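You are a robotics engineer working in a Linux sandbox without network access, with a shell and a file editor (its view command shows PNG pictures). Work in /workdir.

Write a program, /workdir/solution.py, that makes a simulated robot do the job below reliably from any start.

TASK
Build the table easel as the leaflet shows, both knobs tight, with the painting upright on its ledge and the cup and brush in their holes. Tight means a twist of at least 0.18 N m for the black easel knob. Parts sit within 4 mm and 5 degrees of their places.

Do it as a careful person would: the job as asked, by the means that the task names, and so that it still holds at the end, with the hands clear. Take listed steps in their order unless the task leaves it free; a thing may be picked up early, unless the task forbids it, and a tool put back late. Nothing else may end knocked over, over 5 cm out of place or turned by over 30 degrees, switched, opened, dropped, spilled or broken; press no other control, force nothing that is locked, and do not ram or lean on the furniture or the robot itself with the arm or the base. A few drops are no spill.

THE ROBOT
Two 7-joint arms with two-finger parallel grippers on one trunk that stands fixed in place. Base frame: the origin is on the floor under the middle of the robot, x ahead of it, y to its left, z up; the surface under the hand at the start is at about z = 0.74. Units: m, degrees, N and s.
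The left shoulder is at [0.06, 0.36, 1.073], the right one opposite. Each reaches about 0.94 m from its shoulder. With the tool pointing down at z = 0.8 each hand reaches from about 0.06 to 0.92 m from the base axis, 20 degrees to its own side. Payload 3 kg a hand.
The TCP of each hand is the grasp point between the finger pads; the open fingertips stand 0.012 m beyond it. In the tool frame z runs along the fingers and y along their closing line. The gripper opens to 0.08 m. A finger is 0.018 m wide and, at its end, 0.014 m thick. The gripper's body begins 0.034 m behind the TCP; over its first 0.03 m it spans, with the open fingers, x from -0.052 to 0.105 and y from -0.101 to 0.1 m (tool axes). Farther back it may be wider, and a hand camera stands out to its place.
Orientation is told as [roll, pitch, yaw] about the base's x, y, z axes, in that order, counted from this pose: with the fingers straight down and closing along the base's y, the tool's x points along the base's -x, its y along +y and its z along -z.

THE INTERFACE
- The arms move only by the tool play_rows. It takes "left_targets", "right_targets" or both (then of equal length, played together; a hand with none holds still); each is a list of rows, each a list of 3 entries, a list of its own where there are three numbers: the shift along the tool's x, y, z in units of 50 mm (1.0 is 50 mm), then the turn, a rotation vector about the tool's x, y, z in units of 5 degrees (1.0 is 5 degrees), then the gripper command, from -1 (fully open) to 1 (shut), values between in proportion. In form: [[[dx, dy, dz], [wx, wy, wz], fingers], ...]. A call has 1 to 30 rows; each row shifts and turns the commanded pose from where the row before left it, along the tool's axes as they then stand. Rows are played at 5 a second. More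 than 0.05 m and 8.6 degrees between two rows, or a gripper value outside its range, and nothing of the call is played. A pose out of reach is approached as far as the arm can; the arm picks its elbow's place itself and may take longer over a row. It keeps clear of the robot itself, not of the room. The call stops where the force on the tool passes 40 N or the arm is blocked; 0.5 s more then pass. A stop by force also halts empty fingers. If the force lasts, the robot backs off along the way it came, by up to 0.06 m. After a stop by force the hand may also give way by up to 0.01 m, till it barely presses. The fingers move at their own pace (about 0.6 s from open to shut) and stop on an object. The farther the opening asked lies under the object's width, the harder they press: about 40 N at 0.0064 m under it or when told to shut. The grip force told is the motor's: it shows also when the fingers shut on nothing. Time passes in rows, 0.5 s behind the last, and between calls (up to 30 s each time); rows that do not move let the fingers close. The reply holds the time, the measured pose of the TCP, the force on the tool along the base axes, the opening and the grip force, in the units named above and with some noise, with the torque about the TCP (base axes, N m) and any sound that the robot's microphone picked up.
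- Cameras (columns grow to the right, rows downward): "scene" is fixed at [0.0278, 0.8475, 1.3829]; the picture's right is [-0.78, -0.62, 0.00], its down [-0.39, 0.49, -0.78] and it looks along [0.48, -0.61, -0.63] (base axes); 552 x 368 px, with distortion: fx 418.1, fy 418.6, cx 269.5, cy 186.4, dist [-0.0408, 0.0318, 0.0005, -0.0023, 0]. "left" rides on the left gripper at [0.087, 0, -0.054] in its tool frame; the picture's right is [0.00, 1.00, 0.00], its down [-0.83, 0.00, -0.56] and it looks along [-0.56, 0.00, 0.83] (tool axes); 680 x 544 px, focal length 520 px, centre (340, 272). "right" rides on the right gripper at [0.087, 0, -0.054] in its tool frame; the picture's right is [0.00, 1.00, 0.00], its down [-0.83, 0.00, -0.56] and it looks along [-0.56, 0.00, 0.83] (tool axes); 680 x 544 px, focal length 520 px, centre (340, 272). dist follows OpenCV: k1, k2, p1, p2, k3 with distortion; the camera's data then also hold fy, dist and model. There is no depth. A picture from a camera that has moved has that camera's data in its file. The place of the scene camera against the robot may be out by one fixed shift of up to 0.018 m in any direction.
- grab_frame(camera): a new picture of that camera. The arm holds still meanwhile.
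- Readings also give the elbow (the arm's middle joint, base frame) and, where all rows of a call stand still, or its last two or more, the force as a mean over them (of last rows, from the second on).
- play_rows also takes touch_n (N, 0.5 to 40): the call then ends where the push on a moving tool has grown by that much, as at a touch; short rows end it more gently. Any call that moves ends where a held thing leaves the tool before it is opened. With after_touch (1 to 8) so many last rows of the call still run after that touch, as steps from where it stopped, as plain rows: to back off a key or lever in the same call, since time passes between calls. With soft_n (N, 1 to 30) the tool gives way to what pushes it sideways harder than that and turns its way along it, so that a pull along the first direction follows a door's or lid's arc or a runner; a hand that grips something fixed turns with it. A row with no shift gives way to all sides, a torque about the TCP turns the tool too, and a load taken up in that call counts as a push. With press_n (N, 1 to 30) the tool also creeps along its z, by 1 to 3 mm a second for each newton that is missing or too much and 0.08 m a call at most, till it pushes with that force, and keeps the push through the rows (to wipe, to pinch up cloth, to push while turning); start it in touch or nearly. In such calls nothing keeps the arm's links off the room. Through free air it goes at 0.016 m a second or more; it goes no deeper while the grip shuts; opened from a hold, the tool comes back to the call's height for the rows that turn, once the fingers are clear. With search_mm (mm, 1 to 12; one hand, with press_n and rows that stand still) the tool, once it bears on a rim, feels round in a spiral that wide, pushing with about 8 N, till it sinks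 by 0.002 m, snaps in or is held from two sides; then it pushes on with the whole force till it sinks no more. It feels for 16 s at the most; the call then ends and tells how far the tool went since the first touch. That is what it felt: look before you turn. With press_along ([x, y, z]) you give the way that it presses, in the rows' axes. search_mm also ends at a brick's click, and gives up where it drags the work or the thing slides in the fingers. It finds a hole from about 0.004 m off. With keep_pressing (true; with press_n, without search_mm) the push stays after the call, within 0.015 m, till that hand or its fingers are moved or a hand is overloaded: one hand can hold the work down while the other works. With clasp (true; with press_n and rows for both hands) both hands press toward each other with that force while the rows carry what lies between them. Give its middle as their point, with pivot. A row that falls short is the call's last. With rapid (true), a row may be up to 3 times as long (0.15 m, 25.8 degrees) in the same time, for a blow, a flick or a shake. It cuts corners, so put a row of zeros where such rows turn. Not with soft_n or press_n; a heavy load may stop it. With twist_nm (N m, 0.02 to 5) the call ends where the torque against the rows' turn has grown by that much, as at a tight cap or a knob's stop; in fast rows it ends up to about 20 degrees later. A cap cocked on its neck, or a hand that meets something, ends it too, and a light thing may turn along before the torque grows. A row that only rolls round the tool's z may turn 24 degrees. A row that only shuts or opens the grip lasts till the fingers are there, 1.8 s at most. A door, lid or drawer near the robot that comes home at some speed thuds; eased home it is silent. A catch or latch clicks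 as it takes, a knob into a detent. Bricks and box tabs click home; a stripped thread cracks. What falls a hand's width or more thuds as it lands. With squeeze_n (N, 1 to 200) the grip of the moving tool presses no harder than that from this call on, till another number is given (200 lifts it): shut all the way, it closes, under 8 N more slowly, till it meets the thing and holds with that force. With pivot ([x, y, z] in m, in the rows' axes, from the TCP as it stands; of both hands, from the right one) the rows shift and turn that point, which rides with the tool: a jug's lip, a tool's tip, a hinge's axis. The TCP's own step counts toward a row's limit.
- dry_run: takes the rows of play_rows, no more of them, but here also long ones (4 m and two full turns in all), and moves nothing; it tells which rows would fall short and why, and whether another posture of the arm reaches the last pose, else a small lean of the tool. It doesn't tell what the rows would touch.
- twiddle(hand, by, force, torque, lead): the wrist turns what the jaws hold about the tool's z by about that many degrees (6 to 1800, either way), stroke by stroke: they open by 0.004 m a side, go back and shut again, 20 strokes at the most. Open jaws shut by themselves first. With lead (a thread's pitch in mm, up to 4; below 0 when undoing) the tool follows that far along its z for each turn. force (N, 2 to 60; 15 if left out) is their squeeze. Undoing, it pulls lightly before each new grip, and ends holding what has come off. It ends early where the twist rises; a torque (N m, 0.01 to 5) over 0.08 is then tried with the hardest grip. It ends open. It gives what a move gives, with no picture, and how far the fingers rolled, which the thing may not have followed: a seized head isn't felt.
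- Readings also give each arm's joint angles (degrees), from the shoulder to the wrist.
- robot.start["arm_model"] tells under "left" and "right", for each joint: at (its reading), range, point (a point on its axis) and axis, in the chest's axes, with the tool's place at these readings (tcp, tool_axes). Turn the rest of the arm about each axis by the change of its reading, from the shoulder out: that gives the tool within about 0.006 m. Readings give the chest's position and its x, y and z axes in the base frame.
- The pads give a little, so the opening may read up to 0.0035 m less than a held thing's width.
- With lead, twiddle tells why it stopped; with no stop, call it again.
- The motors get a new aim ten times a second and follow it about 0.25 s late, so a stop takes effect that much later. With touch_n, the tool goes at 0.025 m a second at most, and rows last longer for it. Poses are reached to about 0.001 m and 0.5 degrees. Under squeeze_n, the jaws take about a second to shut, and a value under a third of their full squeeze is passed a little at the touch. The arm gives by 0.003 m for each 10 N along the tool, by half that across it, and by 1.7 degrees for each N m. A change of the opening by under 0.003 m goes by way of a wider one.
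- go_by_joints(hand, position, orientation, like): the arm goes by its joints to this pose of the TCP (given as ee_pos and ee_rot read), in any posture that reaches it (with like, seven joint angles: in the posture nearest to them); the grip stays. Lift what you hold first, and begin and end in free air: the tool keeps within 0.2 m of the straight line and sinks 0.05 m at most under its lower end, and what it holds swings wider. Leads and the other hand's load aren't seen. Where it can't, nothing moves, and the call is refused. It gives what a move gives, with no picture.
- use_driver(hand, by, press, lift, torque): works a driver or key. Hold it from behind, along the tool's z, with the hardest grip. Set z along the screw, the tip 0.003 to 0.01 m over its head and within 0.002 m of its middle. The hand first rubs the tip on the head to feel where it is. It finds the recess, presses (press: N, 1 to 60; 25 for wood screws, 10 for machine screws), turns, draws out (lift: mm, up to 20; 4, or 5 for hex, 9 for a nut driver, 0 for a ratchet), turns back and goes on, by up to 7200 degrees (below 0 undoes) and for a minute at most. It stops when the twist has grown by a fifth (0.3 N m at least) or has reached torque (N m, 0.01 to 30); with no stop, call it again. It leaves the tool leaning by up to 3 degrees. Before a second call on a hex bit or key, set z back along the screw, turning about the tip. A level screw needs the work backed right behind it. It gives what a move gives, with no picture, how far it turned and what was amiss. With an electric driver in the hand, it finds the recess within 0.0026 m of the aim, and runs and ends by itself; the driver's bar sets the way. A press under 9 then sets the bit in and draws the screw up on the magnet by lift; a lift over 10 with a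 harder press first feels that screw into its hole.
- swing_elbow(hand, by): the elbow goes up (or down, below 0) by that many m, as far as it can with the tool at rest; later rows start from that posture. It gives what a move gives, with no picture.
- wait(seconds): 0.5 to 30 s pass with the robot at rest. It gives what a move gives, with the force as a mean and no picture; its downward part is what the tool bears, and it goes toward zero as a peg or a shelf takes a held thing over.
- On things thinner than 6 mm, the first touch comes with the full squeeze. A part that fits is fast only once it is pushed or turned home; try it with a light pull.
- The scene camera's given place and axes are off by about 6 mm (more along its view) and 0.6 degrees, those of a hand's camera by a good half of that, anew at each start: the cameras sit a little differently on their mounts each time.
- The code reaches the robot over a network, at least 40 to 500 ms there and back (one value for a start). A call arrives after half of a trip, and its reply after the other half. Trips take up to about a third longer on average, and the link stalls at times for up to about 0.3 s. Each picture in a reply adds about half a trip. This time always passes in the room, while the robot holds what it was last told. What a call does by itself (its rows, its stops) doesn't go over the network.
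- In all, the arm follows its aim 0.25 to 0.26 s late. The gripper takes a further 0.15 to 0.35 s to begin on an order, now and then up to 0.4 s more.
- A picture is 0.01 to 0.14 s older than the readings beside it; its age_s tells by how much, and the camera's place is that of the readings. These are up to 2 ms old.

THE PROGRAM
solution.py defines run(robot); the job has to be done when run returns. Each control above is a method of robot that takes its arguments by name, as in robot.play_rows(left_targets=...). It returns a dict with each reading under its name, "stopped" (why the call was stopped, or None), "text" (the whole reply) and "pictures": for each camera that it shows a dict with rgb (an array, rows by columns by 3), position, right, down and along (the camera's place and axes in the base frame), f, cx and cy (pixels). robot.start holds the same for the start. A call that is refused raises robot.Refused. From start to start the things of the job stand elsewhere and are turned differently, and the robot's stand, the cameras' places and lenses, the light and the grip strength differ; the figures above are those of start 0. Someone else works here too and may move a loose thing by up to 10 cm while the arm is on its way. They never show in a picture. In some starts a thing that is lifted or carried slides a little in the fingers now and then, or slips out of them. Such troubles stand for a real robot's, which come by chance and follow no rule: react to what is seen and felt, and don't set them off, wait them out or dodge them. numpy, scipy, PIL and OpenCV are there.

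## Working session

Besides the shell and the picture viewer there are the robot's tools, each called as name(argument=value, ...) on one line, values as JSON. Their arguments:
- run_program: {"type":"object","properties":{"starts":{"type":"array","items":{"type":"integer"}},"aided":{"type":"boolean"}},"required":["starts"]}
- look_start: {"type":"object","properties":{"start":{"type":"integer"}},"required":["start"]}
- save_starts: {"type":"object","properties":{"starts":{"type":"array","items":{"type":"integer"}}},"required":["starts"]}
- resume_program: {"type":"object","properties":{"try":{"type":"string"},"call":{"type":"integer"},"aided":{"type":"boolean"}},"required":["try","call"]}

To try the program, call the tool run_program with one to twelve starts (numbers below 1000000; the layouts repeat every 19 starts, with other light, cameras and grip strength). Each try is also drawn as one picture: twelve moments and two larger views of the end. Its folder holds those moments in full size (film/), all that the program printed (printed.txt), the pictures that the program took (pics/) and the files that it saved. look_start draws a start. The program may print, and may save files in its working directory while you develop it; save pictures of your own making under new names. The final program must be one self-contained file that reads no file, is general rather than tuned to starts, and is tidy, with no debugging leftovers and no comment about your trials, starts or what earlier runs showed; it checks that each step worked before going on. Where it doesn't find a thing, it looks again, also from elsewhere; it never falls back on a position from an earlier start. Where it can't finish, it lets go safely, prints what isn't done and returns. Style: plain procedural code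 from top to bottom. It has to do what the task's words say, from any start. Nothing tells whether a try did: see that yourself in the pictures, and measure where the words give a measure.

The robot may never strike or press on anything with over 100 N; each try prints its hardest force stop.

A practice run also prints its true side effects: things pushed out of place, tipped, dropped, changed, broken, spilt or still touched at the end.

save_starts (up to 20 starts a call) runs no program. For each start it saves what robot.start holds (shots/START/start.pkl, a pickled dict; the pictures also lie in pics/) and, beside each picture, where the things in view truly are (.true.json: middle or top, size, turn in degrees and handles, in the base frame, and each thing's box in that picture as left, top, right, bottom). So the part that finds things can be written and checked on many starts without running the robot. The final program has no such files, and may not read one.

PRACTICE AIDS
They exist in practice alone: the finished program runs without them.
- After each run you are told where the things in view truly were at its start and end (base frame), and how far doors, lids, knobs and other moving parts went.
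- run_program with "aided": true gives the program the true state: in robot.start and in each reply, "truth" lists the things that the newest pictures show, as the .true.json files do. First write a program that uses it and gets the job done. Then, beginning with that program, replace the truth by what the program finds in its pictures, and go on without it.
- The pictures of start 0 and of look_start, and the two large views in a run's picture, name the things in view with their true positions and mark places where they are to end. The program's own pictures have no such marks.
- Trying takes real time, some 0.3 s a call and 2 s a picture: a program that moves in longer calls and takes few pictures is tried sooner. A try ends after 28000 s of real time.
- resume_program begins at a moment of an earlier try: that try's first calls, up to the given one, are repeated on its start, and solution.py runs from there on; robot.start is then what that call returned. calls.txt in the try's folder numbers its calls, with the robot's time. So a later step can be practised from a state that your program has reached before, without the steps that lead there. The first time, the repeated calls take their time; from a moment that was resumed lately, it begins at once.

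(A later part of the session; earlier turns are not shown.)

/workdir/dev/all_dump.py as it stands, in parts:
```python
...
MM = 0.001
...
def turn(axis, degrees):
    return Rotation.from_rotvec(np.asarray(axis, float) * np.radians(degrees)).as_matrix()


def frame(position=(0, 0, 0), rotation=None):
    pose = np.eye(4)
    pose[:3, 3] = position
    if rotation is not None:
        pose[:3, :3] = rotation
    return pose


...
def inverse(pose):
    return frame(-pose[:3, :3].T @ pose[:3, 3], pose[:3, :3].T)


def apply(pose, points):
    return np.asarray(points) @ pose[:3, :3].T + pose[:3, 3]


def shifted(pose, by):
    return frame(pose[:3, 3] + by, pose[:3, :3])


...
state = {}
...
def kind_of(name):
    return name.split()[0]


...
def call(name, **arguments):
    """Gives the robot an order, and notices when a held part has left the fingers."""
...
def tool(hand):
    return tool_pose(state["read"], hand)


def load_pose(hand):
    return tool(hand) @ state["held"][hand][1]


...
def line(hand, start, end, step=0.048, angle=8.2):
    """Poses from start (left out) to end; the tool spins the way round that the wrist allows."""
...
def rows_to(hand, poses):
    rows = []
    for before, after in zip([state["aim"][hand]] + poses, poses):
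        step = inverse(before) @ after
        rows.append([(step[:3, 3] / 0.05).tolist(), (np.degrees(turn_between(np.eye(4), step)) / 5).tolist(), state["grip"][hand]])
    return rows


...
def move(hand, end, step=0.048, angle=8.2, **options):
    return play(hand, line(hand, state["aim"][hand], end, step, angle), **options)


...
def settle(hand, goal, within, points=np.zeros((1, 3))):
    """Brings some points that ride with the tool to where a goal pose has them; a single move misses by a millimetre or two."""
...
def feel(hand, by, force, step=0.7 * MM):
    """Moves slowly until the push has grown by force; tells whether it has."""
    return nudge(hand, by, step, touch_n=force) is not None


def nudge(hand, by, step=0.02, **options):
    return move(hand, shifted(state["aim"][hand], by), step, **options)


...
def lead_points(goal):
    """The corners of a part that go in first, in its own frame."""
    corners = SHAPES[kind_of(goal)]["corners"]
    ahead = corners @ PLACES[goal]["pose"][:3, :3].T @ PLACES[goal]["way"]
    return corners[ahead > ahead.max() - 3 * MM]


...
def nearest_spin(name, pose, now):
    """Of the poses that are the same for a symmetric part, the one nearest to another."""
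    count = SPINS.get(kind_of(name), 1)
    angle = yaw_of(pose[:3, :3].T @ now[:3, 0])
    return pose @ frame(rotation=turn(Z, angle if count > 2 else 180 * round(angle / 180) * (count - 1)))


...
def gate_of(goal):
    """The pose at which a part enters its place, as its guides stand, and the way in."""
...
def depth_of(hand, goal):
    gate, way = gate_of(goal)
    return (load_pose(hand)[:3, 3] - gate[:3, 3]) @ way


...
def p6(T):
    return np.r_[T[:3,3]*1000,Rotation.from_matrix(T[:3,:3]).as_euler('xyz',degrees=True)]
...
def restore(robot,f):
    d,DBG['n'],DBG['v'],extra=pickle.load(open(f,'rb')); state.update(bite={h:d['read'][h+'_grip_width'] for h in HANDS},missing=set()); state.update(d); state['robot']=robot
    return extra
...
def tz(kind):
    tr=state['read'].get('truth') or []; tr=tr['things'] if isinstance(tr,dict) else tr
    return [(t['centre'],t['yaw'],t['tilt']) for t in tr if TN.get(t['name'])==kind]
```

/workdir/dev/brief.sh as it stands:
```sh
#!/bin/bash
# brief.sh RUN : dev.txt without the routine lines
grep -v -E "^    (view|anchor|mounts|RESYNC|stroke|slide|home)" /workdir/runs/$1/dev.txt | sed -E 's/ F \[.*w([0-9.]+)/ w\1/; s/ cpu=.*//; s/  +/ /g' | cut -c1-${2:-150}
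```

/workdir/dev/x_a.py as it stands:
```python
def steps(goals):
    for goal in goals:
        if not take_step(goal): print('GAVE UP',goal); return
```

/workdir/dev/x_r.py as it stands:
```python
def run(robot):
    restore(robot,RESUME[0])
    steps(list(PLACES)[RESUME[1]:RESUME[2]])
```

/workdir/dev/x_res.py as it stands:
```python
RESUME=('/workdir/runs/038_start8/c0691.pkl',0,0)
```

```bash
cd /workdir; for s in 16 5; do echo "=== $s"; dev/brief.sh 041_start$s 110 | grep -v -E "last look|look_at|put_down|pick |refit up|seat " | awk '/^ hop/{n++; last=$0; next} {if(n){print " hops",n,last; n=0} print}' ; done
```

```text
=== 16
 leaflet 0.43 [718.16 220.23 743.84 -1. -0.02 -84.82]
 painting 0.47 [618.65 -58.75 748.51 0.61 -0. -82.78]
== call 57 survey t=103
== call 57 done base t=103
 plan 6.5 upright 1 left [ 8. 0. 105. 180. 90. 0.] relay drop 0
== call 80 relay upright right t=158
 plan 2.1 upright 1 right [ 8. 0. 178. 180. 42. 0.] drop 0
 load upright 1 0.97 [-0.86 0.33 -0.12 0.18 0.19 -1.05] [0.11 0.19 0.1 0.17 0.05 0.18]
 hops 6  hop [ 0. -0.7] [ 84.78 21.59 25.89 0.45 0.13 179.97] w23.7 STOP
upright right: the upright does not go in
== call 152 trouble t=257
 load upright 1 0.99 [ 0.37 -0.9 -0.65 -0.61 0.14 0.27] [0.1 0.18 0.09 0.17 0.05 0.18]
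 hops 6  hop [ 0. -0.7] [ 84.92 20.94 20.17 -0.56 -0.19 -179.81] w23.7 
 TRUE upright right [-0.18 0.05 -0.5 ] yaw -180.0 tilt 0 base err [ 0.57 -1.33 -0.25]
== call 209 done upright right t=326
 plan 6.2 upright 2 left [ 8. 0. 105. 180. 90. 0.] relay drop 0
== call 234 relay upright left t=374
 plan 1.9 upright 2 left [ 4. 0. 178. 180. 50. 0.] drop 0
 load upright 2 0.89 [-0.94 -0.61 -0.78 0.09 0.66 0.37] [0.14 0.11 0.12 0.23 0.06 0.19]
 hops 4  hop [-0.7 0. ] [-85.37 22.09 21.37 0.21 -0.14 -0.06] w23.8 
 TRUE upright left [ 0.71 -0.05 -0.5 ] yaw 0.0 tilt 0 base err [ 0.57 -0.16 -0.29]
== call 298 done upright left t=456
 plan 5.2 brace 1 left [ 0. 26. 17. 180. -10. -90.] relay drop 0
== call 325 relay brace left t=495
 plan 3.1 brace 1 left [ 0. 40. 16.5 180. 25. 90. ] drop 0
 load brace 1 0.93 [-2.79 -1.21 -1.09 -1.58 -0.06 -0.94] [0.15 0.25 0.14 0.41 0.28 0.32]
 hops 4  hop [-0.7 0. ] [-86.55 34.56 35.02 0.06 0.29 -0.05] w9.1 
 refit brace left 0.92 [-0.4 -0.2 -1.84 0.31 -2.8 0.3 ]
 TRUE brace left [ 0.94 -0.03 0.5 ] yaw -1.0 tilt 0 base err [ 1.04 -0.68 -0.03]
== call 386 done brace left t=586
 plan 4.5 brace 2 left [ 0. 26. 17. 180. -10. -90.] relay drop 0
== call 416 relay brace right t=627
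 plan 2.5 brace 2 left [ 0. 40. 16.5 180. 25. 90. ] drop 0
 load brace 2 0.91 [-2.57 -0.27 -0.75 -1.17 1.35 -0.48] [0.25 0.3 0.28 0.42 0.44 0.5 ]
 hops 6  hop [ 0. -0.7] [83.99 34.24 39.22 0.12 0.22 -0.18] w8.9 STOP
brace right: the brace does not go in
== call 485 trouble t=723
 load brace 2 0.86 [-0.77 -0.17 -0.05 0.01 -0.12 -0.07] [0.29 0.32 0.31 0.45 0.49 0.52]
 hops 5  hop [0. 0.7] [84.69 35.04 34.71 -0.3 -0.37 -0.05] w8.9 
 refit brace right 0.92 [ 0.22 -0.21 0.08 -0.13 -0.07 -0.15]
 TRUE brace right [0.04 0.07 0.5 ] yaw -1.0 tilt 0 base err [ 0.71 0.49 -0.61]
== call 538 done brace right t=795
 plan 3.9 peg 1 right [ 9.9 0. -18.7 0. -62. 0. ] drop 0
 load peg 1 0.85 [-0.96 0.72 0.7 -0.04 -0.51 -0.12] [0.37 0.35 0.28 0.94 0.85 0.88]
 hops 1  hop [0. 0.] [-110.87 21.53 61.78 88.89 -59.74 91.55] w12.6 
 refit peg left 0.92 [ 1.45 0.64 -1.29 0.73 -0.45 149.63]
 TRUE peg left [-1.28 0.41 -1. ] yaw 93.0 tilt 93 base err [ 0.82 -1.11 -0.45]
== call 588 done peg left t=881
 plan 4.3 peg 2 left [ 10. 0. -16.6 0. -70. 0. ] drop 0
 load peg 2 0.91 [-3.17 -0.27 2.34 -0.01 -1.5 0.11] [0.63 0.56 0.77 0.98 1.7 1.17]
 hops 4  hop [-0.7 0. ] [109. 22.41 62.54 91.22 -59.86 -91.75] w12.2 
 refit peg right 0.94 [ 0.25 0.83 2. 0.2 -0.15 -30.15]
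 TRUE peg right [0.85 0.63 0. ] yaw 100.0 tilt 93 base err [ 2.15 0.29 -1.27]
== call 663 done peg right t=991
 plan 2.5 ledge left [ 0. -43. 26.5 180. 0. 0. ] drop 0
 load ledge 0.92 [-0.07 -0.45 0.22 -0.63 0.29 0.16] [0.15 0.27 0.12 0.11 0.06 0.15]
 hops 2  hop [0. 0.] [ -1.79 22.81 193.79 -0.01 -2.48 0.14] w5.4 
 refit ledge placed 0.98 [ 0.1 1.64 0.74 2.71 -0.53 0.31]
 TRUE ledge placed [ 1.35 0.46 -1. ] yaw 0.0 tilt 3 base err [ 0.72 -0.63 -0.5 ]
== call 717 done ledge placed t=1079
 plan 3.5 slat 1 right [-15. 0. 39. 180. -20. 180.] drop 36
 load slat 1 0.93 [-1.35 0.04 -1.17 -1.31 0.34 -1.2 ] [0.14 0.44 0.17 0.42 0.15 0.36]
 hops 2  hop [0. 0.] [ -2.76 22.71 195.91 -0. 2.21 180. ] w5.1 
 refit slat low 1.00 [ -0.7 0.92 0.45 -0.98 0.41 -179.89]
 TRUE slat low [ 0.73 -1.01 0.5 ] yaw 0.0 tilt 0 base err [ 1.39 -2.06 -0.08]
== call 779 done slat low t=1181
 plan 4.4 slat 2 right [-71. 0. 36. 180. -20. 0.] relay drop 0
== call 802 relay slat middle t=1225
slat middle: the slat is not where it was
== call 808 trouble t=1233
 find slat 2 0.87 [377.38 82.35 743.77 90.4 -0.04 -0.91] [([0.535, 0.201, 0.842], 2.0, 0), ([0.377, 0.064, 0.7
 plan 4.4 slat 3 right [ 71. 0. 36. 180. -20. 180.] relay drop 0
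== call 846 relay slat middle t=1304
 plan 0.3 slat 3 right [-15. 0. 39. 180. -20. 180.] drop 0
 load slat 3 0.95 [-2.44 0.43 0.3 -2.22 0.25 -1.09] [0.15 0.42 0.17 0.4 0.15 0.35]
 hops 6  hop [0. 0.] [ -2.57 22.3 195.42 -0.18 2.73 179.76] w4.9 
 refit slat middle 0.64 [ -1.2 2.2 46.78 -1.83 0.29 -179.86]
 TRUE slat middle [ 0.77 -0.01 0.5 ] yaw -180.0 tilt 1 base err [ 0.48 -1.16 -0.45]
slat middle: the slat is not where it was
== call 930 trouble t=1414
 find slat middle astray 0.47 [570.01 268.78 763.55 105.12 4.37 2.47] [([0.535, 0.202, 0.842], 2.0, 1), ([0.37
slat middle: no grip suits the slat
== call 952 trouble t=1451
Not done: slat middle, slat high, rail placed, knob left, knob right, painting placed, brush placed, cup place
=== 5
== call 57 survey t=116
== call 57 done base t=116
 plan 6.0 upright 1 left [ 8. 0. 105. 180. 90. 0.] relay drop 0
== call 80 relay upright right t=174
 plan 2.7 upright 1 right [ 8. 0. 178. 180. 35. 0.] drop 0
 load upright 1 0.97 [-1.09 0.13 -1.43 -0.16 -0.29 0.32] [0.15 0.17 0.11 0.14 0.06 0.18]
 hops 1  hop [0. 0.] [ 86.18 21.8 20.31 0.03 0.11 -179.87] w23.6 
 TRUE upright right [-0.13 -0.89 -0.5 ] yaw -180.0 tilt 0 base err [ 0.04 -0.83 -0.42]
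== call 129 done upright right t=277
 plan 5.0 upright 2 left [ 8. 0. 105. 180. 90. 0.] relay drop 0
== call 159 relay upright left t=335
 plan 2.1 upright 2 left [ 8. 0. 178. 180. 50. 0.] drop 0
 load upright 2 0.95 [ 0.23 1.07 -0.65 0.02 -0.13 0.02] [0.1 0.12 0.09 0.19 0.05 0.16]
 hops 1  hop [0. 0.] [-84.59 21.62 21.01 -0.09 -0.17 -0.27] w23.7 
 TRUE upright left [ 0.3 -0.16 -0.5 ] yaw 0.0 tilt 0 base err [ 0.24 -0.47 -0.36]
== call 202 done upright left t=410
 plan 5.0 brace 2 right [ 0. 26. 17. 180. -10. -90.] relay drop 0
== call 230 relay brace left t=469
 plan 2.9 brace 2 right [ 0. 26. 17. 180. -55. -90.] drop 0
 load brace 2 0.92 [ 1.33 -2.11 -1.47 -1.19 -0.6 -0.58] [0.22 0.26 0.15 0.62 0.37 0.51]
 hops 1  hop [0. 0.] [-84.57 33.97 34.53 -0.28 0.32 -0.35] w9.3 STOP
 refit brace left 0.81 [-0.55 0.2 1.06 -0.57 0.54 0.95]
 TRUE brace left [-0.26 1.51 0.5 ] yaw 0.0 tilt 0 base err [-0.08 -0.77 -0.36]
== call 276 done brace left t=553
 plan 5.3 brace 1 right [ 0. 14. 24. 180. 0. -90.] relay drop 0
== call 300 relay brace right t=598
 plan 2.5 brace 1 left [ 0. 33. 17. 180. 29. 90.] drop 0
 load brace 1 0.97 [-4.26 -0.61 -1.13 -0.28 2.92 0.38] [0.22 0.32 0.19 0.54 0.42 0.64]
 hops 6  hop [ 0. -0.7] [84.47 33.65 40.45 0.27 0.04 -0.05] w9.3 STOP
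brace right: the brace does not go in
== call 376 trouble t=717
 plan 2.3 brace 1 left [ 0. 33. 17. 180. 29. 90.] drop 0
 load brace 1 0.95 [-2.73 -0.72 -0.11 0.31 4.42 -0.32] [0.21 0.33 0.19 0.56 0.42 0.65]
 hops 4  hop [-0.7 0. ] [84.67 35.04 35.96 -0.1 0.33 0.04] w8.9 STOP
 refit brace right 0.78 [-0.53 0.58 -0.15 1.29 -1.55 -0.13]
 TRUE brace right [-0.2 -0.55 0.5 ] yaw -1.0 tilt 0 base err [ 1.62 -0.51 -0.42]
== call 449 done brace right t=841
 plan 3.8 peg 2 right [ 10. 0. -16.6 0. -70. 0. ] drop 0
peg left: the peg is not where it was
== call 473 trouble t=885
 find peg 2 0.88 [ 476.09 -75.52 753.92 -177.77 89.93 92.28] [([0.476, -0.074, 0.753], 0.0, 90), ([0.476, -0.1
 plan 4.0 peg 2 right [ 10. 0. -16.6 0. -70. 0. ] drop 0
peg left: the peg is not where it was
== call 507 trouble t=945
 find peg 2 0.90 [ 477.33 -75.24 753.38 -177.47 89.91 92.19] [([0.477, -0.074, 0.753], 0.0, 90), ([0.477, -0.1
 plan 4.0 peg 2 right [ 10. 0. -16.6 0. -70. 0. ] drop 0
 load peg 2 0.90 [ 0.05 0.37 -0.31 -0.14 -1.03 0.65] [0.22 0.36 0.17 0.97 0.52 0.92]
 hops 3  hop [0.7 0. ] [-109.8 21.79 62.64 91.22 -60.43 89.38] w12.6 
 refit peg left 0.87 [ 0.47 -0.26 0.55 0.2 0.68 150.42]
 TRUE peg left [-0.36 0.87 0. ] yaw 93.0 tilt 93 base err [ 0. -0.28 -0.69]
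== call 580 done peg left t=1075
 plan 3.3 peg 1 left [ 9.9 0. -18.7 0. -62. 0. ] drop 0
 load peg 1 0.89 [ 0.17 -0.65 0.07 -0.11 -1.23 0.62] [0.62 0.41 0.49 0.95 1.3 0.99]
 hops 2  hop [0. 0.] [110.2 21.34 62.67 90.11 -60.09 -90.25] w12.4 
 refit peg right 0.89 [ 0.05 0.18 0.21 0.49 1.19 -29.84]
 TRUE peg right [ 0.05 -0.59 0. ] yaw 100.0 tilt 93 base err [ 0.23 0.15 -0.43]
== call 635 done peg right t=1182
 plan 2.1 ledge left [ 0. -43. 26.5 180. 0. 0. ] drop 0
 load ledge 0.88 [ 1.29 -0.45 0.77 -0.48 -0.06 0.4 ] [0.15 0.27 0.13 0.12 0.06 0.12]
 hops 2  hop [0. 0.] [ 0.79 22.3 194.43 0. -2.3 -0.15] w5.7 
 refit ledge placed 0.99 [-0.79 0.51 0.33 2.49 0.01 -0.11]
 TRUE ledge placed [-1.15 -0.14 -1. ] yaw -1.0 tilt 3 base err [ 0.17 0.03 -0.14]
== call 691 done ledge placed t=1282
 plan 3.5 slat 1 left [-15. 0. 39. 180. -20. 180.] drop 36
 load slat 1 0.97 [-0.9 0.04 -0.27 -0.11 -0.22 -0.83] [0.2 0.2 0.12 0.3 0.13 0.16]
 hops 2  hop [0. 0.] [ 1.19 22.87 195.67 -0.47 -2.15 -0.18] w5.2 
 refit slat low 1.00 [-0.35 0.74 0.96 2.25 0.25 -0.08]
 TRUE slat low [-1.03 -0.55 0.5 ] yaw 0.0 tilt 1 base err [-0.08 -0.87 -0.29]
== call 742 done slat low t=1372
 plan 4.0 slat 2 right [ 71. 0. 36. 180. -20. 180.] relay drop 0
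== call 768 relay slat middle t=1427
 plan 0.3 slat 2 left [-15. 0. 39. 180. -20. 180.] drop 0
 load slat 2 0.97 [-0.14 0.37 0.95 -0.14 -0.08 -0.57] [0.2 0.2 0.12 0.3 0.13 0.15]
 hops 2  hop [0. 0.] [ 1.06 22.33 195.52 -0.13 -2.32 -0.03] w5.5 
 refit slat middle 0.82 [-0.86 0.19 0.26 1.04 0.28 -0.28]
 TRUE slat middle [-1.03 -0.55 0.5 ] yaw 179.0 tilt 0 base err [ 0.37 -0.95 -0.39]
== call 829 done slat middle t=1544
 plan 3.7 slat 3 right [ 71. 0. 36. 180. -20. 180.] relay drop 0
== call 858 relay slat high t=1598
 plan 0.0 slat 3 left [-15. 0. 33. 180. 0. 180.] drop 0
 load slat 3 0.90 [-0.21 -1.13 1.1 -1.94 0.09 -0.41] [0.11 0.18 0.1 0.3 0.09 0.14]
 hops 2  hop [0. 0.] [ 0.69 21.41 195.14 0.46 -2.47 -0.05] w5.4 
 refit slat high 0.97 [ 0.56 -0.06 0.22 0.82 0.23 -0.05]
 TRUE slat high [-0.13 -0.98 0.5 ] yaw -180.0 tilt 0 base err [ 0.73 -1.23 -0.19]
== call 917 done slat high t=1711
 plan 0.1 rail left [ 20. 0. 15. 180. 0. 180.] drop 0
 load rail 0.89 [-0.49 0.24 -0.94 1.11 0.22 -0.15] [0.16 0.18 0.1 0.29 0.06 0.11]
 hops 1  hop [0. 0.] [ 0.15 22.73 221.05 0.05 -2.4 0.01] w27.1 
 drawn [ 12.19 21.37 221.93 0.05 -2.4 0.01] w27.1 STOP
 hops 1  hop [0. 0.] [ 10.06 21.73 213.44 0.05 -2.4 -0.49] w27.1 
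 refit rail placed 0.98 [ 1.7 0.07 -2.07 0.12 -0.6 -0.26]
 TRUE rail placed [-1.46 -1.46 -0. ] yaw 0.0 tilt 0 base err [ 0.49 -0.71 -0.16]
== call 974 done rail placed t=1806
 plan 0.0 knob 2 right [ 0. 0. 15. 180. 0. 180.] drop 0
 stud 0.61 [-0.04 -0.27 0.24 0.12 -0.04 -0.2 ]
 load knob 2 0.82 [ 3.43 -0.2 -2.07 -0.23 -1.76 0. ] [0.38 0.07 0.27 0.3 0.34 0.01]
 stud [0. 0.] [-87.09 21.18 225.37 -0.17 0.06 130.08] w26.8 STOP
== call 1013 caught t=1877
 twiddle 302.0 the twist at the wrist rose to the torque asked for w41.6 STOP
 twiddle 2.0 the twist at the wrist rose to the torque asked for w42.2 STOP
 refit knob left 0.89 [-1.3 -1.83 4.05 0.44 -0.41 -0.61]
 TRUE knob left [ 0.54 -1.55 -0. ] yaw 67.0 tilt 1 base err [ 0.09 -1.31 -0.03]
== call 1035 done knob left t=1981
 plan 3.2 knob 1 right [ 0. 0. 17. 180. -15. 0.] relay drop 0
== call 1060 relay knob right t=2026
 plan 0.7 knob 1 left [ 0. 0. 18. 180. 0. 0.] drop 0
knob right: the knob is not where it was
== call 1077 trouble t=2058
 find knob 1 0.74 [ 417.52 -108.72 746.05 1.25 -3.72 -168.02] [([0.446, 0.127, 0.963], 92.0, 1)]
 plan 0.0 knob 1 left [ 0. 0. 15. 180. 0. 180.] drop 0
 stud 0.54 [ 0.37 -0.1 0.22 -0.26 -0.5 0.45]
 load knob 1 0.75 [-2.09 0.07 -1.25 -0.02 2.26 -0. ] [0.34 0.08 0.24 0.38 0.41 0.01]
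 stud [0. 0.] [ 88.31 20.63 223.86 -0.38 0.35 -79.88] w26.1 STOP
 stud [0.7 0. ] [ 88.3 22.98 223.75 -0.28 0.45 -79.87] w26.1 STOP
 stud [-0.7 0. ] [ 88.27 19.36 224.86 -0.28 0.45 -79.97] w26.1 STOP
 stud [0. 0.7] [ 90.1 21.16 224.65 -0.28 0.45 -79.87] w26.1 STOP
 stud [ 0. -0.7] [ 87.02 22.36 223.86 -0.28 0.45 -79.87] w26.1 STOP
knob right: the knob does not catch on its stud
== call 1154 trouble t=2199
 stud 0.55 [ 0.36 -0.1 0.56 -0.08 -0.42 0.45]
 load knob 1 0.85 [ 0.11 1.51 0.25 0.24 -0.46 -0. ] [0.34 0.07 0.24 0.37 0.43 0.01]
 stud [0. 0.] [ 88.07 22.21 223.43 -0.21 0.06 -99.77] w26.1 STOP
 stud [0.7 0. ] [ 88.88 22.94 223.63 -0.11 0.06 -99.77] w26.1 STOP
 stud [-0.7 0. ] [ 89.12 21.07 223.53 -0.11 0.06 -99.77] w26.1 STOP
 stud [0. 0.7] [ 89.92 21.14 223.63 -0.11 0.06 -99.77] w26.1 STOP
 stud [ 0. -0.7] [ 86.57 21.04 224.63 -0.11 0.06 -99.77] w26.1 STOP
knob right: the knob does not catch on its stud
== call 1193 trouble t=2257
 stud 0.70 [ 0.36 -0.1 0.86 -0.07 -0.59 0.45]
 load knob 1 0.70 [-1.05 -1.6 0.27 -0.08 -1.01 0. ] [0.37 0.08 0.27 0.39 0.5 0.01]
 stud [0. 0.] [ 88.66 21.3 223.37 -0.44 -0.14 -100.15] w26.1 STOP
 stud [0.7 0. ] [ 89.66 23.16 224.27 -0.34 -0.14 -100.15] w26.1 STOP
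 stud [-0.7 0. ] [ 89.13 19.87 223.47 -0.34 -0.14 -100.15] w26.1 STOP
 stud [0. 0.7] [ 90.51 21.66 224.37 -0.34 -0.14 -100.15] w26.1 STOP
 stud [ 0. -0.7] [ 86.93 21.78 223.37 -0.34 -0.14 -100.15] w26.1 STOP
knob right: the knob does not catch on its stud
== call 1234 trouble t=2316
Not done: knob right, painting placed, brush placed, cup placed
```

```bash
cd /workdir; grep -n -A1 "touch_n': 15" runs/041_start{0,7,13,15}/log.txt | cut -c1-330; grep -l search_mm runs/*/log.txt; grep -h -A2 search_mm runs/*/log.txt | cut -c1-400 | head -40
```

```text
runs/041_start0/log.txt:91:64 play_rows {'left_targets': 14, 'touch_n': 15} -> stopped in row 8 (left hand): the force on the tool changed by as much as was asked; the commanded pose now lies on the row's line, as far along as the tool got
runs/041_start0/log.txt-92-    left [678.9 206.  766.6] [0.0, -0.6, 0.5] F[0.0, 0.0, 0.2] T[0.03, 0.01, 0.01] w79.9 g0 q[19.6, 42.1, -5.6, 105.7, 6.7, 32.0, 10.2]
--
runs/041_start7/log.txt:95:66 play_rows {'left_targets': 14, 'touch_n': 15} -> stopped in row 12 (left hand): the force on the tool changed by as much as was asked; the commanded pose now lies on the row's line, as far along as the tool got
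runs/041_start7/log.txt-96-    left [729.  115.4 770. ] [0.1, -0.5, 5.3] F[0.0, -0.3, -0.5] T[0.0, 0.02, 0.03] w79.8 g0 q[14.4, 52.6, 6.9, 84.5, -8.5, 43.0, 30.2]
--
runs/041_start7/log.txt:124:84 play_rows {'left_targets': 11, 'touch_n': 15} -> stopped in row 8 (left hand): the force on the tool changed by as much as was asked; the commanded pose now lies on the row's line, as far along as the tool got
runs/041_start7/log.txt-125-    left [676.1  21.9 769.2] [0.5, -0.3, -84.6] F[-1.0, 0.3, 0.6] T[0.02, -0.03, -0.02] w79.8 g0 q[15.6, 52.3, 15.7, 87.3, -18.5, 42.4, -45.5]
--
runs/041_start7/log.txt:159:105 play_rows {'left_targets': 14, 'touch_n': 15} -> stopped in row 7 (left hand): the force on the tool changed by as much as was asked; the commanded pose now lies on the row's line, as far along as the tool got
runs/041_start7/log.txt-160-    left [712.9 126.8 767.3] [0.0, 0.8, -175.0] F[0.5, 0.0, -0.2] T[0.03, 0.01, -0.02] w79.8 g0 q[2.1, 52.1, 20.5, 89.9, -25.0, 41.9, -141.0]
--
runs/041_start13/log.txt:89:63 play_rows {'left_targets': 10, 'touch_n': 15} -> stopped in row 6 (left hand): the force on the tool changed by as much as was asked; the commanded pose now lies on the row's line, as far along as the tool got
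runs/041_start13/log.txt-90-    left [656.9 100.4 765.4] [0.1, 0.1, -97.1] F[-0.5, -0.2, -0.5] T[0.0, 0.02, -0.01] w79.9 g0 q[5.8, 46.1, 18.6, 101.1, -22.9, 36.5, -59.4]
--
runs/041_start13/log.txt:120:82 play_rows {'left_targets': 10, 'touch_n': 15} -> stopped in row 7 (left hand): the force on the tool changed by as much as was asked; the commanded pose now lies on the row's line, as far along as the tool got
runs/041_start13/log.txt-121-    left [655.7 108.6 767.2] [0.0, 0.2, -97.3] F[-0.8, -0.8, -0.1] T[0.02, -0.04, 0.03] w79.9 g0 q[3.0, 45.9, 20.9, 102.0, -25.7, 36.8, -58.4]
--
runs/041_start13/log.txt:147:99 play_rows {'left_targets': 10, 'touch_n': 15} -> stopped in row 7 (left hand): the force on the tool changed by as much as was asked; the commanded pose now lies on the row's line, as far along as the tool got
runs/041_start13/log.txt-148-    left [657.8 114.2 766.3] [0.0, -0.1, -97.4] F[-0.5, 0.3, 0.0] T[0.01, 0.05, 0.0] w79.9 g0 q[0.4, 46.6, 23.0, 101.9, -27.8, 37.2, -57.9]
--
runs/041_start15/log.txt:89:63 play_rows {'left_targets': 24, 'touch_n': 15} -> stopped in row 10 (left hand): the force on the tool changed by as much as was asked; the commanded pose now lies on the row's line, as far along as the tool got
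runs/041_start15/log.txt-90-    left [718.2 134.4 768.9] [0.2, -0.6, -13.9] F[-0.2, -1.0, 1.0] T[0.02, -0.03, 0.01] w79.9 g0 q[12.3, 50.1, 7.7, 89.9, -9.5, 40.1, 10.6]
--
runs/041_start15/log.txt:120:82 play_rows {'left_targets': 19, 'touch_n': 15} -> stopped in row 8 (left hand): the force on the tool changed by as much as was asked; the commanded pose now lies on the row's line, as far along as the tool got
runs/041_start15/log.txt-121-    left [705.  138.4 769.1] [0.1, -1.1, -13.6] F[0.7, -0.4, -0.6] T[-0.03, -0.02, 0.01] w79.9 g0 q[12.8, 47.7, 6.8, 94.4, -8.6, 37.3, 10.6]
--
runs/041_start15/log.txt:149:100 play_rows {'left_targets': 14, 'touch_n': 15} -> stopped in row 9 (left hand): the force on the tool changed by as much as was asked; the commanded pose now lies on the row's line, as far along as the tool got
runs/041_start15/log.txt-150-    left [684.5 141.2 768.9] [0.2, 0.6, 166.7] F[0.3, 0.4, -0.2] T[0.0, 0.0, -0.05] w79.9 g0 q[0.8, 47.2, 19.8, 98.9, -23.9, 37.5, -159.6]
runs/018_start8/log.txt
63 play_rows {'left_targets': 2, 'press_n': 8, 'search_mm': 4, 'press_along': [0.7650269128167021, -0.004036332315001513, 0.6439856603120825]} -> None
    left [407.1 223.2 923.4] [1.0, -49.5, -176.0] F[-0.5, -0.8, 6.5] T[-0.03, -0.04, 0.01] w23.7 g34 q[-8.7, 13.5, 22.9, 127.6, 10.8, 87.1, -165.0]
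64 play_rows {'left_targets': 8} -> None
--
67 play_rows {'left_targets': 2, 'press_n': 8, 'search_mm': 4, 'press_along': [0.7627613830492804, 0.0026945996440391642, 0.6466744247776519]} -> stopped in row 2 (left hand): it sank and bears again, or is held from two sides; the commanded pose is now the measured one
    left [406.8 221.3 923.4] [0.1, -49.4, -175.1] F[0.8, 0.1, 0.1] T[-0.04, 0.01, 0.02] w23.7 g34 q[-8.5, 13.5, 23.0, 127.6, 10.8, 87.0, -164.2]
68 play_rows {'left_targets': 8} -> None
--
71 play_rows {'left_targets': 2, 'press_n': 8, 'search_mm': 4, 'press_along': [0.7627656916477924, -0.0018172499607770753, 0.6466724033447266]} -> None
    left [405.2 220.2 942.4] [0.2, -50.1, -176.1] F[-0.8, 0.8, 6.1] T[0.06, 0.13, -0.02] w23.7 g34 q[-8.5, 11.7, 23.3, 126.7, 11.0, 90.3, -164.5]
72 play_rows {'left_targets': 2} -> None
--
75 play_rows {'left_targets': 2, 'press_n': 8, 'search_mm': 4, 'press_along': [0.7627743181875687, -0.005197523025073582, 0.6466438937064922]} -> None
    left [409.8 219.8 941.8] [1.0, -50.0, -176.7] F[-0.6, 0.1, 7.6] T[-0.15, 0.13, -0.02] w23.7 g34 q[-8.6, 12.4, 23.2, 125.9, 11.0, 90.3, -164.8]
76 play_rows {'left_targets': 2} -> None
--
79 play_rows {'left_targets': 2, 'press_n': 8, 'search_mm': 4, 'press_along': [0.760503767273837, -0.0029737432661049315, 0.64932671038029]} -> stopped in row 2 (left hand): it sank and bears again, or is held from two sides; the commanded pose is now the measured one
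    left [407.4 223.1 922.2] [0.4, -49.7, -175.6] F[0.5, -1.2, 1.0] T[-0.05, 0.0, 0.01] w23.7 g34 q[-8.5, 13.9, 22.8, 127.3, 10.5, 87.2, -164.5]
80 play_rows {'left_targets': 9} -> None
```

```bash
cd /workdir; cat runs/018_start8/printed.txt | cut -c1-260 | tail -60; grep -h -i -E "spiral|felt|search|first touch" runs/018_start8/texts.txt | cut -c1-500 | head -20
```

```text
    touch (0, 0) tool [-80.41  23.9  198.51 179.54  49.81  -1.03] load [-85.91  22.19  21.36  -0.25   0.09  -0.1 ] F [ 0.8  -1.08  1.  ] T [-0.14 -0.01  0.01] w23.7  []
    touch (1.5, 0) tool [-78.93  23.64 203.81 179.64  49.91  -1.03] load [-84.74  22.15  26.67  -0.18   0.19  -0.18] F [-0.79  1.28 -0.9 ] T [-0.01  0.02  0.01] w23.7 by as much as was asked; the c []
    search 19.5s tool [-78.68  23.9  183.41 179.34  49.41  -0.93] load [-82.94  21.74   6.23  -0.39  -0.3    0.15] F [-0.58 -0.78  6.5 ] T [-0.03 -0.04  0.01] w23.7  []
["left joints allow a turn about the tool's z of: [40.0, -290.0]", 'the left tool went since the first touch: [0.0004, 0.0009, -0.0007]']
    touch (0, 1.5) tool [ -79.71   25.02  203.42 -179.76   49.71   -0.73] load [-84.88  24.72  26.25   0.2   -0.01  -0.34] F [ 1.02  0.21 -0.5 ] T [-0.02 -0.01 -0.  ] w23.7 by as much as was asked; the c []
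    search 9.3s tool [ -79.15   22.03  183.41 -179.77   49.31   -0.04] load [-83.07  21.66   6.2    0.2   -0.41   0.36] F [0.81 0.03 0.1 ] T [-0.04  0.01  0.02] w23.7 and): it sank and bears again, []
["left joints allow a turn about the tool's z of: [100.0, -290.0]", 'the left tool went since the first touch: [0.0, -0.0026, -0.0201]', 'stopped in row 2 (left hand): it sank and bears again, or is held from two sides; the commanded pose is now the measured o
    touch (-1.5, -1.5) tool [-81.34  21.45 203.2  179.84  49.71  -0.83] load [-86.52  20.34  26.03  -0.06  -0.01  -0.13] F [ 0.53  0.35 -0.2 ] T [ 0.02 -0.05 -0.01] w23.7 by as much as was asked; the c []
    search 17.3s tool [ -80.88   21.01  202.4  -179.86   50.01   -1.03] load [-86.98  20.56  25.26   0.14   0.29  -0.56] F [-0.73  0.85  6.1 ] T [ 0.07  0.12 -0.02] w23.7  []
["left joints allow a turn about the tool's z of: [40.0, -280.0]", 'the left tool went since the first touch: [0.0, -0.0004, -0.0007]']
    touch (2, -2) tool [-77.11  20.47 202.7  179.54  49.71  -1.03] load [-82.3   18.75  25.54  -0.25  -0.01  -0.1 ] F [ 0.19 -0.12  0.7 ] T [ 0.01 -0.01  0.04] w23.7 by as much as was asked; the c []
    search 17.3s tool [-76.33  20.2  201.8  179.34  49.91  -1.63] load [-82.17  18.15  24.67  -0.37   0.2   -0.55] F [-0.6   0.13  7.6 ] T [-0.14  0.14 -0.02] w23.7  []
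["left joints allow a turn about the tool's z of: [40.0, -280.0]", 'the left tool went since the first touch: [0.0006, -0.0002, -0.0007]']
    touch (0, 0) tool [-79.51  22.8  202.01 179.74  49.51  -0.83] load [-84.07  21.46  24.83  -0.13  -0.21  -0.05] F [ 0.58 -0.25 -0.1 ] T [ 0.03  0.02 -0.05] w23.7 by as much as was asked; the c []
    search 6.6s tool [-78.39  23.78 182.21 179.94  49.61  -0.53] load [-83.25  22.84   5.04   0.01  -0.11   0.09] F [ 0.39 -1.24  1.  ] T [-0.05  0.    0.01] w23.7 and): it sank and bears again, []
["left joints allow a turn about the tool's z of: [40.0, -290.0]", 'the left tool went since the first touch: [0.0003, 0.001, -0.0198]', 'stopped in row 2 (left hand): it sank and bears again, or is held from two sides; the commanded pose is now the measured o
Traceback (most recent call last):
  File "solution.py", line 1519, in run
    measure_load(hand,goal,tool(hand))
    ~~~~~~~~~~~~^^^^^^^^^^^^^^^^^^^^^^
  File "solution.py", line 1241, in measure_load
    views = easel_views(other(hand), name, pose, way, 0.3 * MM, arm_bodies(hand, home))
  File "solution.py", line 1210, in easel_views
    views = survey_point(hand, spots, told_by, np.diag(spread_of(3, 2) ** -2), corner_rates(lead, pivot, way), enough, 3)
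  File "solution.py", line 1164, in survey_point
    travel(hand, spot)
    ~~~~~~^^^^^^^^^^^^
  File "solution.py", line 750, in travel
    raise RuntimeError(f"the {hand} hand did not arrive: {stopped or 'out of reach'}")
RuntimeError: the right hand did not arrive: out of reach
the left tool went since the first touch: [0.0004, 0.0009, -0.0007]
the left tool went since the first touch: [0.0, -0.0026, -0.0201]
the left tool went since the first touch: [0.0, -0.0004, -0.0007]
the left tool went since the first touch: [0.0006, -0.0002, -0.0007]
the left tool went since the first touch: [0.0003, 0.001, -0.0198]
```

```bash
cd /workdir; cat dev/r.sh; cat dev/build.py; cat dev/ed.py; ls runs/041_start0/c*.pkl runs/041_start17/c*.pkl | tr '\n' ' '; sed -n '/^## 64$/,/^## 65$/p' runs/041_start0/texts.txt | cut -c1-300
```

```text
#!/bin/bash
# r.sh RUN CALL first last
cd /workdir; printf "RESUME=('/workdir/runs/%s/c%04d.pkl',%s,%s)\n" $1 $2 $3 $4 > dev/x_res.py; python3 dev/build.py dev/x_a.py dev/x_res.py ${5:-dev/x_r.py}
import sys,glob,re
def text(extra=None,final=False):
    s=''.join(open(f).read() for f in sorted(glob.glob('/workdir/src/*.py')))
    if final: s=''.join(l for l in s.splitlines(True) if '#DBG' not in l)
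    if extra: s+='\n\n'+''.join(open(e).read()+'\n' for e in extra)
    return s
if __name__=='__main__':
    a=sys.argv[1:]
    if a==['final']: open('/workdir/solution.py','w').write(text(final=True))
    else: open('/workdir/solution.py','w').write(text(['/workdir/dev/dbg.py']+a))
def sub(f,a,b,cnt=1):
    f='/workdir/src/'+[x for x in __import__('os').listdir('/workdir/src') if x.startswith(f)][0] if len(f)==2 else f
    s=open(f).read(); assert a in s,(f,a); open(f,'w').write(s.replace(a,b) if cnt==0 else s.replace(a,b,cnt))
def redef(f,name,new):
    """replace top-level def `name` by new text"""
    import re
    f='/workdir/src/'+[x for x in __import__('os').listdir('/workdir/src') if x.startswith(f)][0]
    s=open(f).read(); a=s.index('\ndef %s('%name)+1
    m=re.search(r'\n\n\n|\n*\Z',s[a:]); b=a+m.start()
    open(f,'w').write(s[:a]+new.strip('\n')+s[b:] if new.strip() else s[:a]+s[b:].lstrip('\n'))
runs/041_start0/c0056.pkl runs/041_start0/c0075.pkl runs/041_start0/c0142.pkl runs/041_start0/c0192.pkl runs/041_start0/c0194.pkl runs/041_start0/c0201.pkl runs/041_start0/c0208.pkl runs/041_start17/c0057.pkl runs/041_start17/c0086.pkl runs/041_start17/c0136.pkl runs/041_start17/c0163.pkl runs/041_start17/c0207.pkl runs/041_start17/c0234.pkl runs/041_start17/c0300.pkl runs/041_start17/c0373.pkl runs/041_start17/c0451.pkl ## 64
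clock: 111.5
left_ee_pos: [0.6789, 0.206, 0.7666]
left_ee_rot: [0.0, -0.6, 0.5]
left_wrist_force: [0.0, 0.0, 0.2]
left_wrist_torque: [0.03, 0.01, 0.01]
left_grip_width: 0.0799
left_gripper_force: 0.0
left_joint angles: [19.6, 42.1, -5.6, 105.7, 6.7, 32.0, 10.2]
left_elbow: [0.3186, 0.2741, 1.2512]
right_ee_pos: [0.3411, -0.6806, 1.1998]
right_ee_rot: [0.1, 0.0, 0.1]
right_wrist_force: [0.1, 0.1, -0.4]
right_wrist_torque: [0.01, 0.02, -0.04]
right_grip_width: 0.08
right_gripper_force: 0.1
right_joint angles: [-35.3, -24.7, -11.0, 124.5, -4.6, 79.8, -44.6]
right_elbow: [0.0042, -0.3391, 1.3926]
left joints allow a turn about the tool's z of: [260.0, -130.0]
chest position: [0.0, -0.0, 1.073]
chest axes: [[1.0, 0.0, 0.0], [0.0, 1.0, 0.0], [0.0, 0.0, 1.0]]
stopped in row 8 (left hand): the force on the tool changed by as much as was asked; the commanded pose now lies on the row's line, as far along as the tool got
## 65
```

```bash
cd /workdir; cat > dev/x_t.py <<'E'
def leaned(goal, gate, lean):
    corners = apply(gate, lead_points(goal))
    corner = frame(corners[(corners @ lean).argmax()])
    return corner @ frame(rotation=turn(np.cross(Z, lean), 1)) @ inverse(corner) @ gate, corner[:3,3]

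def st(tag, hand, cl):
    r=state['read']; B=inverse(state['poses']['base']); P=B@load_pose(hand)
    print('   %-9s corner'%tag, apply(P,cl)/MM-DBG['c0'], 'rot',p6(P)[3:], 'F',(B[:3,:3]@r[hand+'_wrist_force']).round(1), 'aim',((B@state['aim'][hand])[:3,3]-(B@tool(hand))[:3,3])/MM, 't%.0f'%r['clock'], (r['stopped'] or '')[24:90])

def trial(hand, goal, err, lean, mode, inset=3.5, over=3.5):
    B=state['poses']['base'][:3,:3]
    gate0, way = gate_of(goal); gate0=nearest_spin(goal,gate0,load_pose(hand))
    gate=shifted(gate0,B@np.r_[err,0]*MM)
    toward=B@np.sign(np.r_[lean,0]); tipped,corner=leaned(goal,gate,B@np.r_[lean,0])
    cl=apply(inverse(gate),corner); DBG['c0']=apply(inverse(state['poses']['base'])@gate0,cl)/MM
    grip=state['held'][hand][1]
    print('TRIAL',err,lean,mode)
    start=shifted(tipped,-toward*inset*MM+2*MM*Z)
    move(hand,shifted(start,5*MM*Z)@inverse(grip),0.01,3)
    settle(hand,start@inverse(grip),0.8*MM,apply(grip,cl[None])); st('start',hand,cl)
    feel(hand,-8*MM*Z,1.5); st('touch',hand,cl)
    def press(poses,**o):
        rep=call('play_rows',**{hand+'_targets':rows_to(hand,poses)},press_along=(state['aim'][hand][:3,:3].T@-Z).tolist(),**o)
        state['aim'][hand]=tool(hand)
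    if 'P' in mode:
        press(line(hand,state['aim'][hand],shifted(state['aim'][hand],toward*(inset+over)*MM),0.8*MM),press_n=1.5)
    else: nudge(hand,toward*(inset+over)*MM,1.5*MM)
    st('slid',hand,cl)
    if 'F' in mode: feel(hand,-4*MM*Z,3); st('sunk',hand,cl)
    c=apply(load_pose(hand),cl)
    up=shifted(gate,(c-corner)@Z*Z)@inverse(grip)
    if 'S' in mode:
        up=shifted(gate,c-corner)@inverse(grip)
        press(line(hand,state['aim'][hand],up,2*MM,1.5),press_n=2,soft_n=2); st('straight',hand,cl)
        press([state['aim'][hand]]*10,press_n=5,soft_n=2); st('home',hand,cl)
    else:
        move(hand,shifted(up,toward*over*0.5*MM-2*MM*Z),2*MM,1.5,touch_n=8); st('straight',hand,cl)
        feel(hand,-20*MM*Z,5,1.5*MM); st('home',hand,cl)
    print('   RESULT depth %.1f'%(depth_of(hand,goal)/MM), tz(kind_of(goal)) if 0 else '')
    nudge(hand,Z*(depth_of(hand,goal)+0.008),3*MM); st('out',hand,cl)

def run(robot):
    restore(robot,RESUME[0])
    hand=list(state['held'])[0]
    for args in TRIALS: trial(hand,GOAL,*args)
E
cat > dev/x_u.py <<'E'
GOAL='upright left'
TRIALS=[((0,0),(7,7),'F'),((0,0),(-7,-7),'F'),((0,0),(7,7),'P'),((0,0),(-7,-7),'PS'),((0,0),(7,-7),'FS'),((2,-2),(-7,7),'F')]
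E
cat dev/x_u.py dev/x_t.py > dev/x_v.py; dev/r.sh 041_start0 142 0 1 dev/x_v.py
```

```text
(no output)
```

resume_program(try="041_start0", call=142, aided=true)

```text
start 0: the program ran to its end; ended at 336 s after 50 calls; force stops 0; side effects: easel post1 is still touched; picture: runs/042_start0/film.png
truly, at the start (base frame, m): easel base middle [0.592, 0.234, 0.753], turned -89.0 degrees; easel upright middle [0.518, 0.648, 0.762], turned -1.0 degrees; easel brace middle [0.555, -0.13, 0.77], turned -90.0 degrees; red ledge peg middle [0.474, 0.026, 0.753], turned 0.0 degrees; easel upright middle [0.515, 0.596, 0.762], turned -1.0 degrees; easel brace middle [0.555, -0.175, 0.77], turned -90.0 degrees; red ledge peg middle [0.474, -0.056, 0.753], turned -180.0 degrees; easel ledge middle [0.607, 0.501, 0.768], turned -178.0 degrees; easel slat middle [0.53, -0.015, 0.765], turned -90.0 degrees; easel slat middle [0.575, -0.015, 0.765], turned -90.0 degrees; easel slat middle [0.62, -0.015, 0.765], turned -90.0 degrees; easel top rail middle [0.503, 0.428, 0.758], turned -3.0 degrees; flower painting middle [0.67, -0.015, 0.821], turned -90.0 degrees; teal dipper middle [0.466, -0.174, 0.763], turned -108.0 degrees; purple brush middle [0.66, -0.16, 0.823], turned -90.0 degrees; black easel knob middle [0.344, -0.06, 0.747], turned 90.0 degrees
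truly, at the end (base frame, m): easel base middle [0.579, 0.236, 0.753], turned -89.0 degrees; easel upright middle [0.518, 0.648, 0.762], turned -6.0 degrees; easel brace middle [0.555, -0.13, 0.77], turned -90.0 degrees; red ledge peg middle [0.474, 0.026, 0.753], turned 0.0 degrees; easel upright middle [0.599, 0.318, 0.882], turned -89.0 degrees; easel brace middle [0.555, -0.175, 0.77], turned -90.0 degrees; red ledge peg middle [0.474, -0.056, 0.753], turned -180.0 degrees; easel ledge middle [0.607, 0.501, 0.768], turned -178.0 degrees; easel slat middle [0.53, -0.015, 0.765], turned -90.0 degrees; easel slat middle [0.575, -0.015, 0.765], turned -90.0 degrees; easel slat middle [0.62, -0.015, 0.765], turned -90.0 degrees; easel top rail middle [0.503, 0.428, 0.758], turned -3.0 degrees; flower painting middle [0.67, -0.015, 0.821], turned -90.0 degrees; teal dipper middle [0.466, -0.174, 0.763], turned -108.0 degrees; purple brush middle [0.66, -0.16, 0.823], turned -90.0 degrees; black easel knob middle [0.344, -0.06, 0.747], turned 90.0 degrees
 0.  ] t288 hand): the force on the tool changed by as much as was asked; the 
   slid      corner [-0.52  1.33 -6.46] rot [ 8.32 -7.92 -0.77] F [1.6 2.2 1.1] aim [0. 0. 0.] t292 
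   straight  corner [ -2.59  -0.31 -10.11] rot [-0.07  0.26 -0.07] F [ 0.1  1.5 -1.1] aim [0. 0. 0.] t296 
   home      corner [ -3.12  -0.   -20.01] rot [-0.27  0.46 -0.12] F [0.8 1.2 4.4] aim [0. 0. 0.] t298 
   RESULT depth 20.1 
   out       corner [-3.87 -0.02  6.75] rot [-0.51  0.76 -0.18] F [-0.7  0.1 -1.2] aim [-0.21 -0.7   1.54] t301 
TRIAL (0, 0) (7, -7) FS
   start     corner [-3.79  2.92  1.98] rot [6.56 7.16 0.37] F [ 0.3  0.1 -1. ] aim [0.17 0.84 0.91] t303 
   touch     corner [-4.12  3.44 -2.41] rot [6.6  7.17 0.38] F [-0.5  0.2 -0.3] aim [ 0.47  0.43 -0.  ] t306 and): the force on the tool changed by as much as was asked; the c
   slid      corner [ 0.32  0.1  -2.77] rot [7.33 7.68 0.45] F [-1.   2.3 -1.2] aim [ 1.44 -0.99  0.7 ] t308 
   sunk      corner [ 1.43  0.03 -1.97] rot [7.27 7.46 0.41] F [-0.6  1.5 -1.1] aim [ 1.04 -1.08  0.  ] t309 and): the force on the tool changed by as much as was asked; the c
   straight  corner [ 1.55 -0.57 -8.42] rot [0.02 0.06 0.06] F [-0.6  1.4 -0.1] aim [0. 0. 0.] t313 
   home      corner [  1.17  -0.23 -20.19] rot [-0.12  0.06  0.12] F [-0.2 -0.2  6.1] aim [0. 0. 0.] t316 
   RESULT depth 20.2 
   out       corner [ 1.12 -1.99  6.84] rot [-0.27  0.26  0.08] F [ 0.1 -0.3 -0.8] aim [-0.58  1.31  1.2 ] t318 
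TRIAL (2, -2) (-7, 7) F
   start     corner [ 5.66 -5.24  2.5 ] rot [-6.66 -6.88  0.37] F [ 0.   0.4 -1.2] aim [-0.32  0.23  3.31] t320 
   touch     corner [ 5.14 -5.32 -2.4 ] rot [-6.72 -6.87  0.45] F [-0.6  0.2  0. ] aim [ 0.18  0.12 -0.  ] t323 hand): the force on the tool changed by as much as was asked; the 
   slid      corner [ 0.37  1.6  -1.55] rot [-6.81 -7.36  0.36] F [ 1.3 -0.6  0.4] aim [-0.51 -0.06 -0.8 ] t325 
   sunk      corner [-0.14  2.1  -1.47] rot [-6.77 -7.16  0.36] F [ 0.9 -0.5  0.3] aim [-0.62 -0.46  0.  ] t326 and): the force on the tool changed by as much as was asked; the c
   straight  corner [-0.04  0.99 -3.7 ] rot [ 0.22  0.16 -0.09] F [-0.7  0.  -1.4] aim [-0.17 -0.52  0.34] t330 
   home      corner [  0.09   0.85 -20.21] rot [ 0.07 -0.04 -0.13] F [-0.8  0.6  1. ] aim [ 0.32 -0.83  0.  ] t334 hand): the force on the tool changed by as much as was asked; the 
   RESULT depth 20.2 
   out       corner [ 0.8  -0.01  7.05] rot [ 0.02 -0.14 -0.14] F [ 0.7 -0.8 -0.2] aim [-0.07 -0.12  0.91] t336
```

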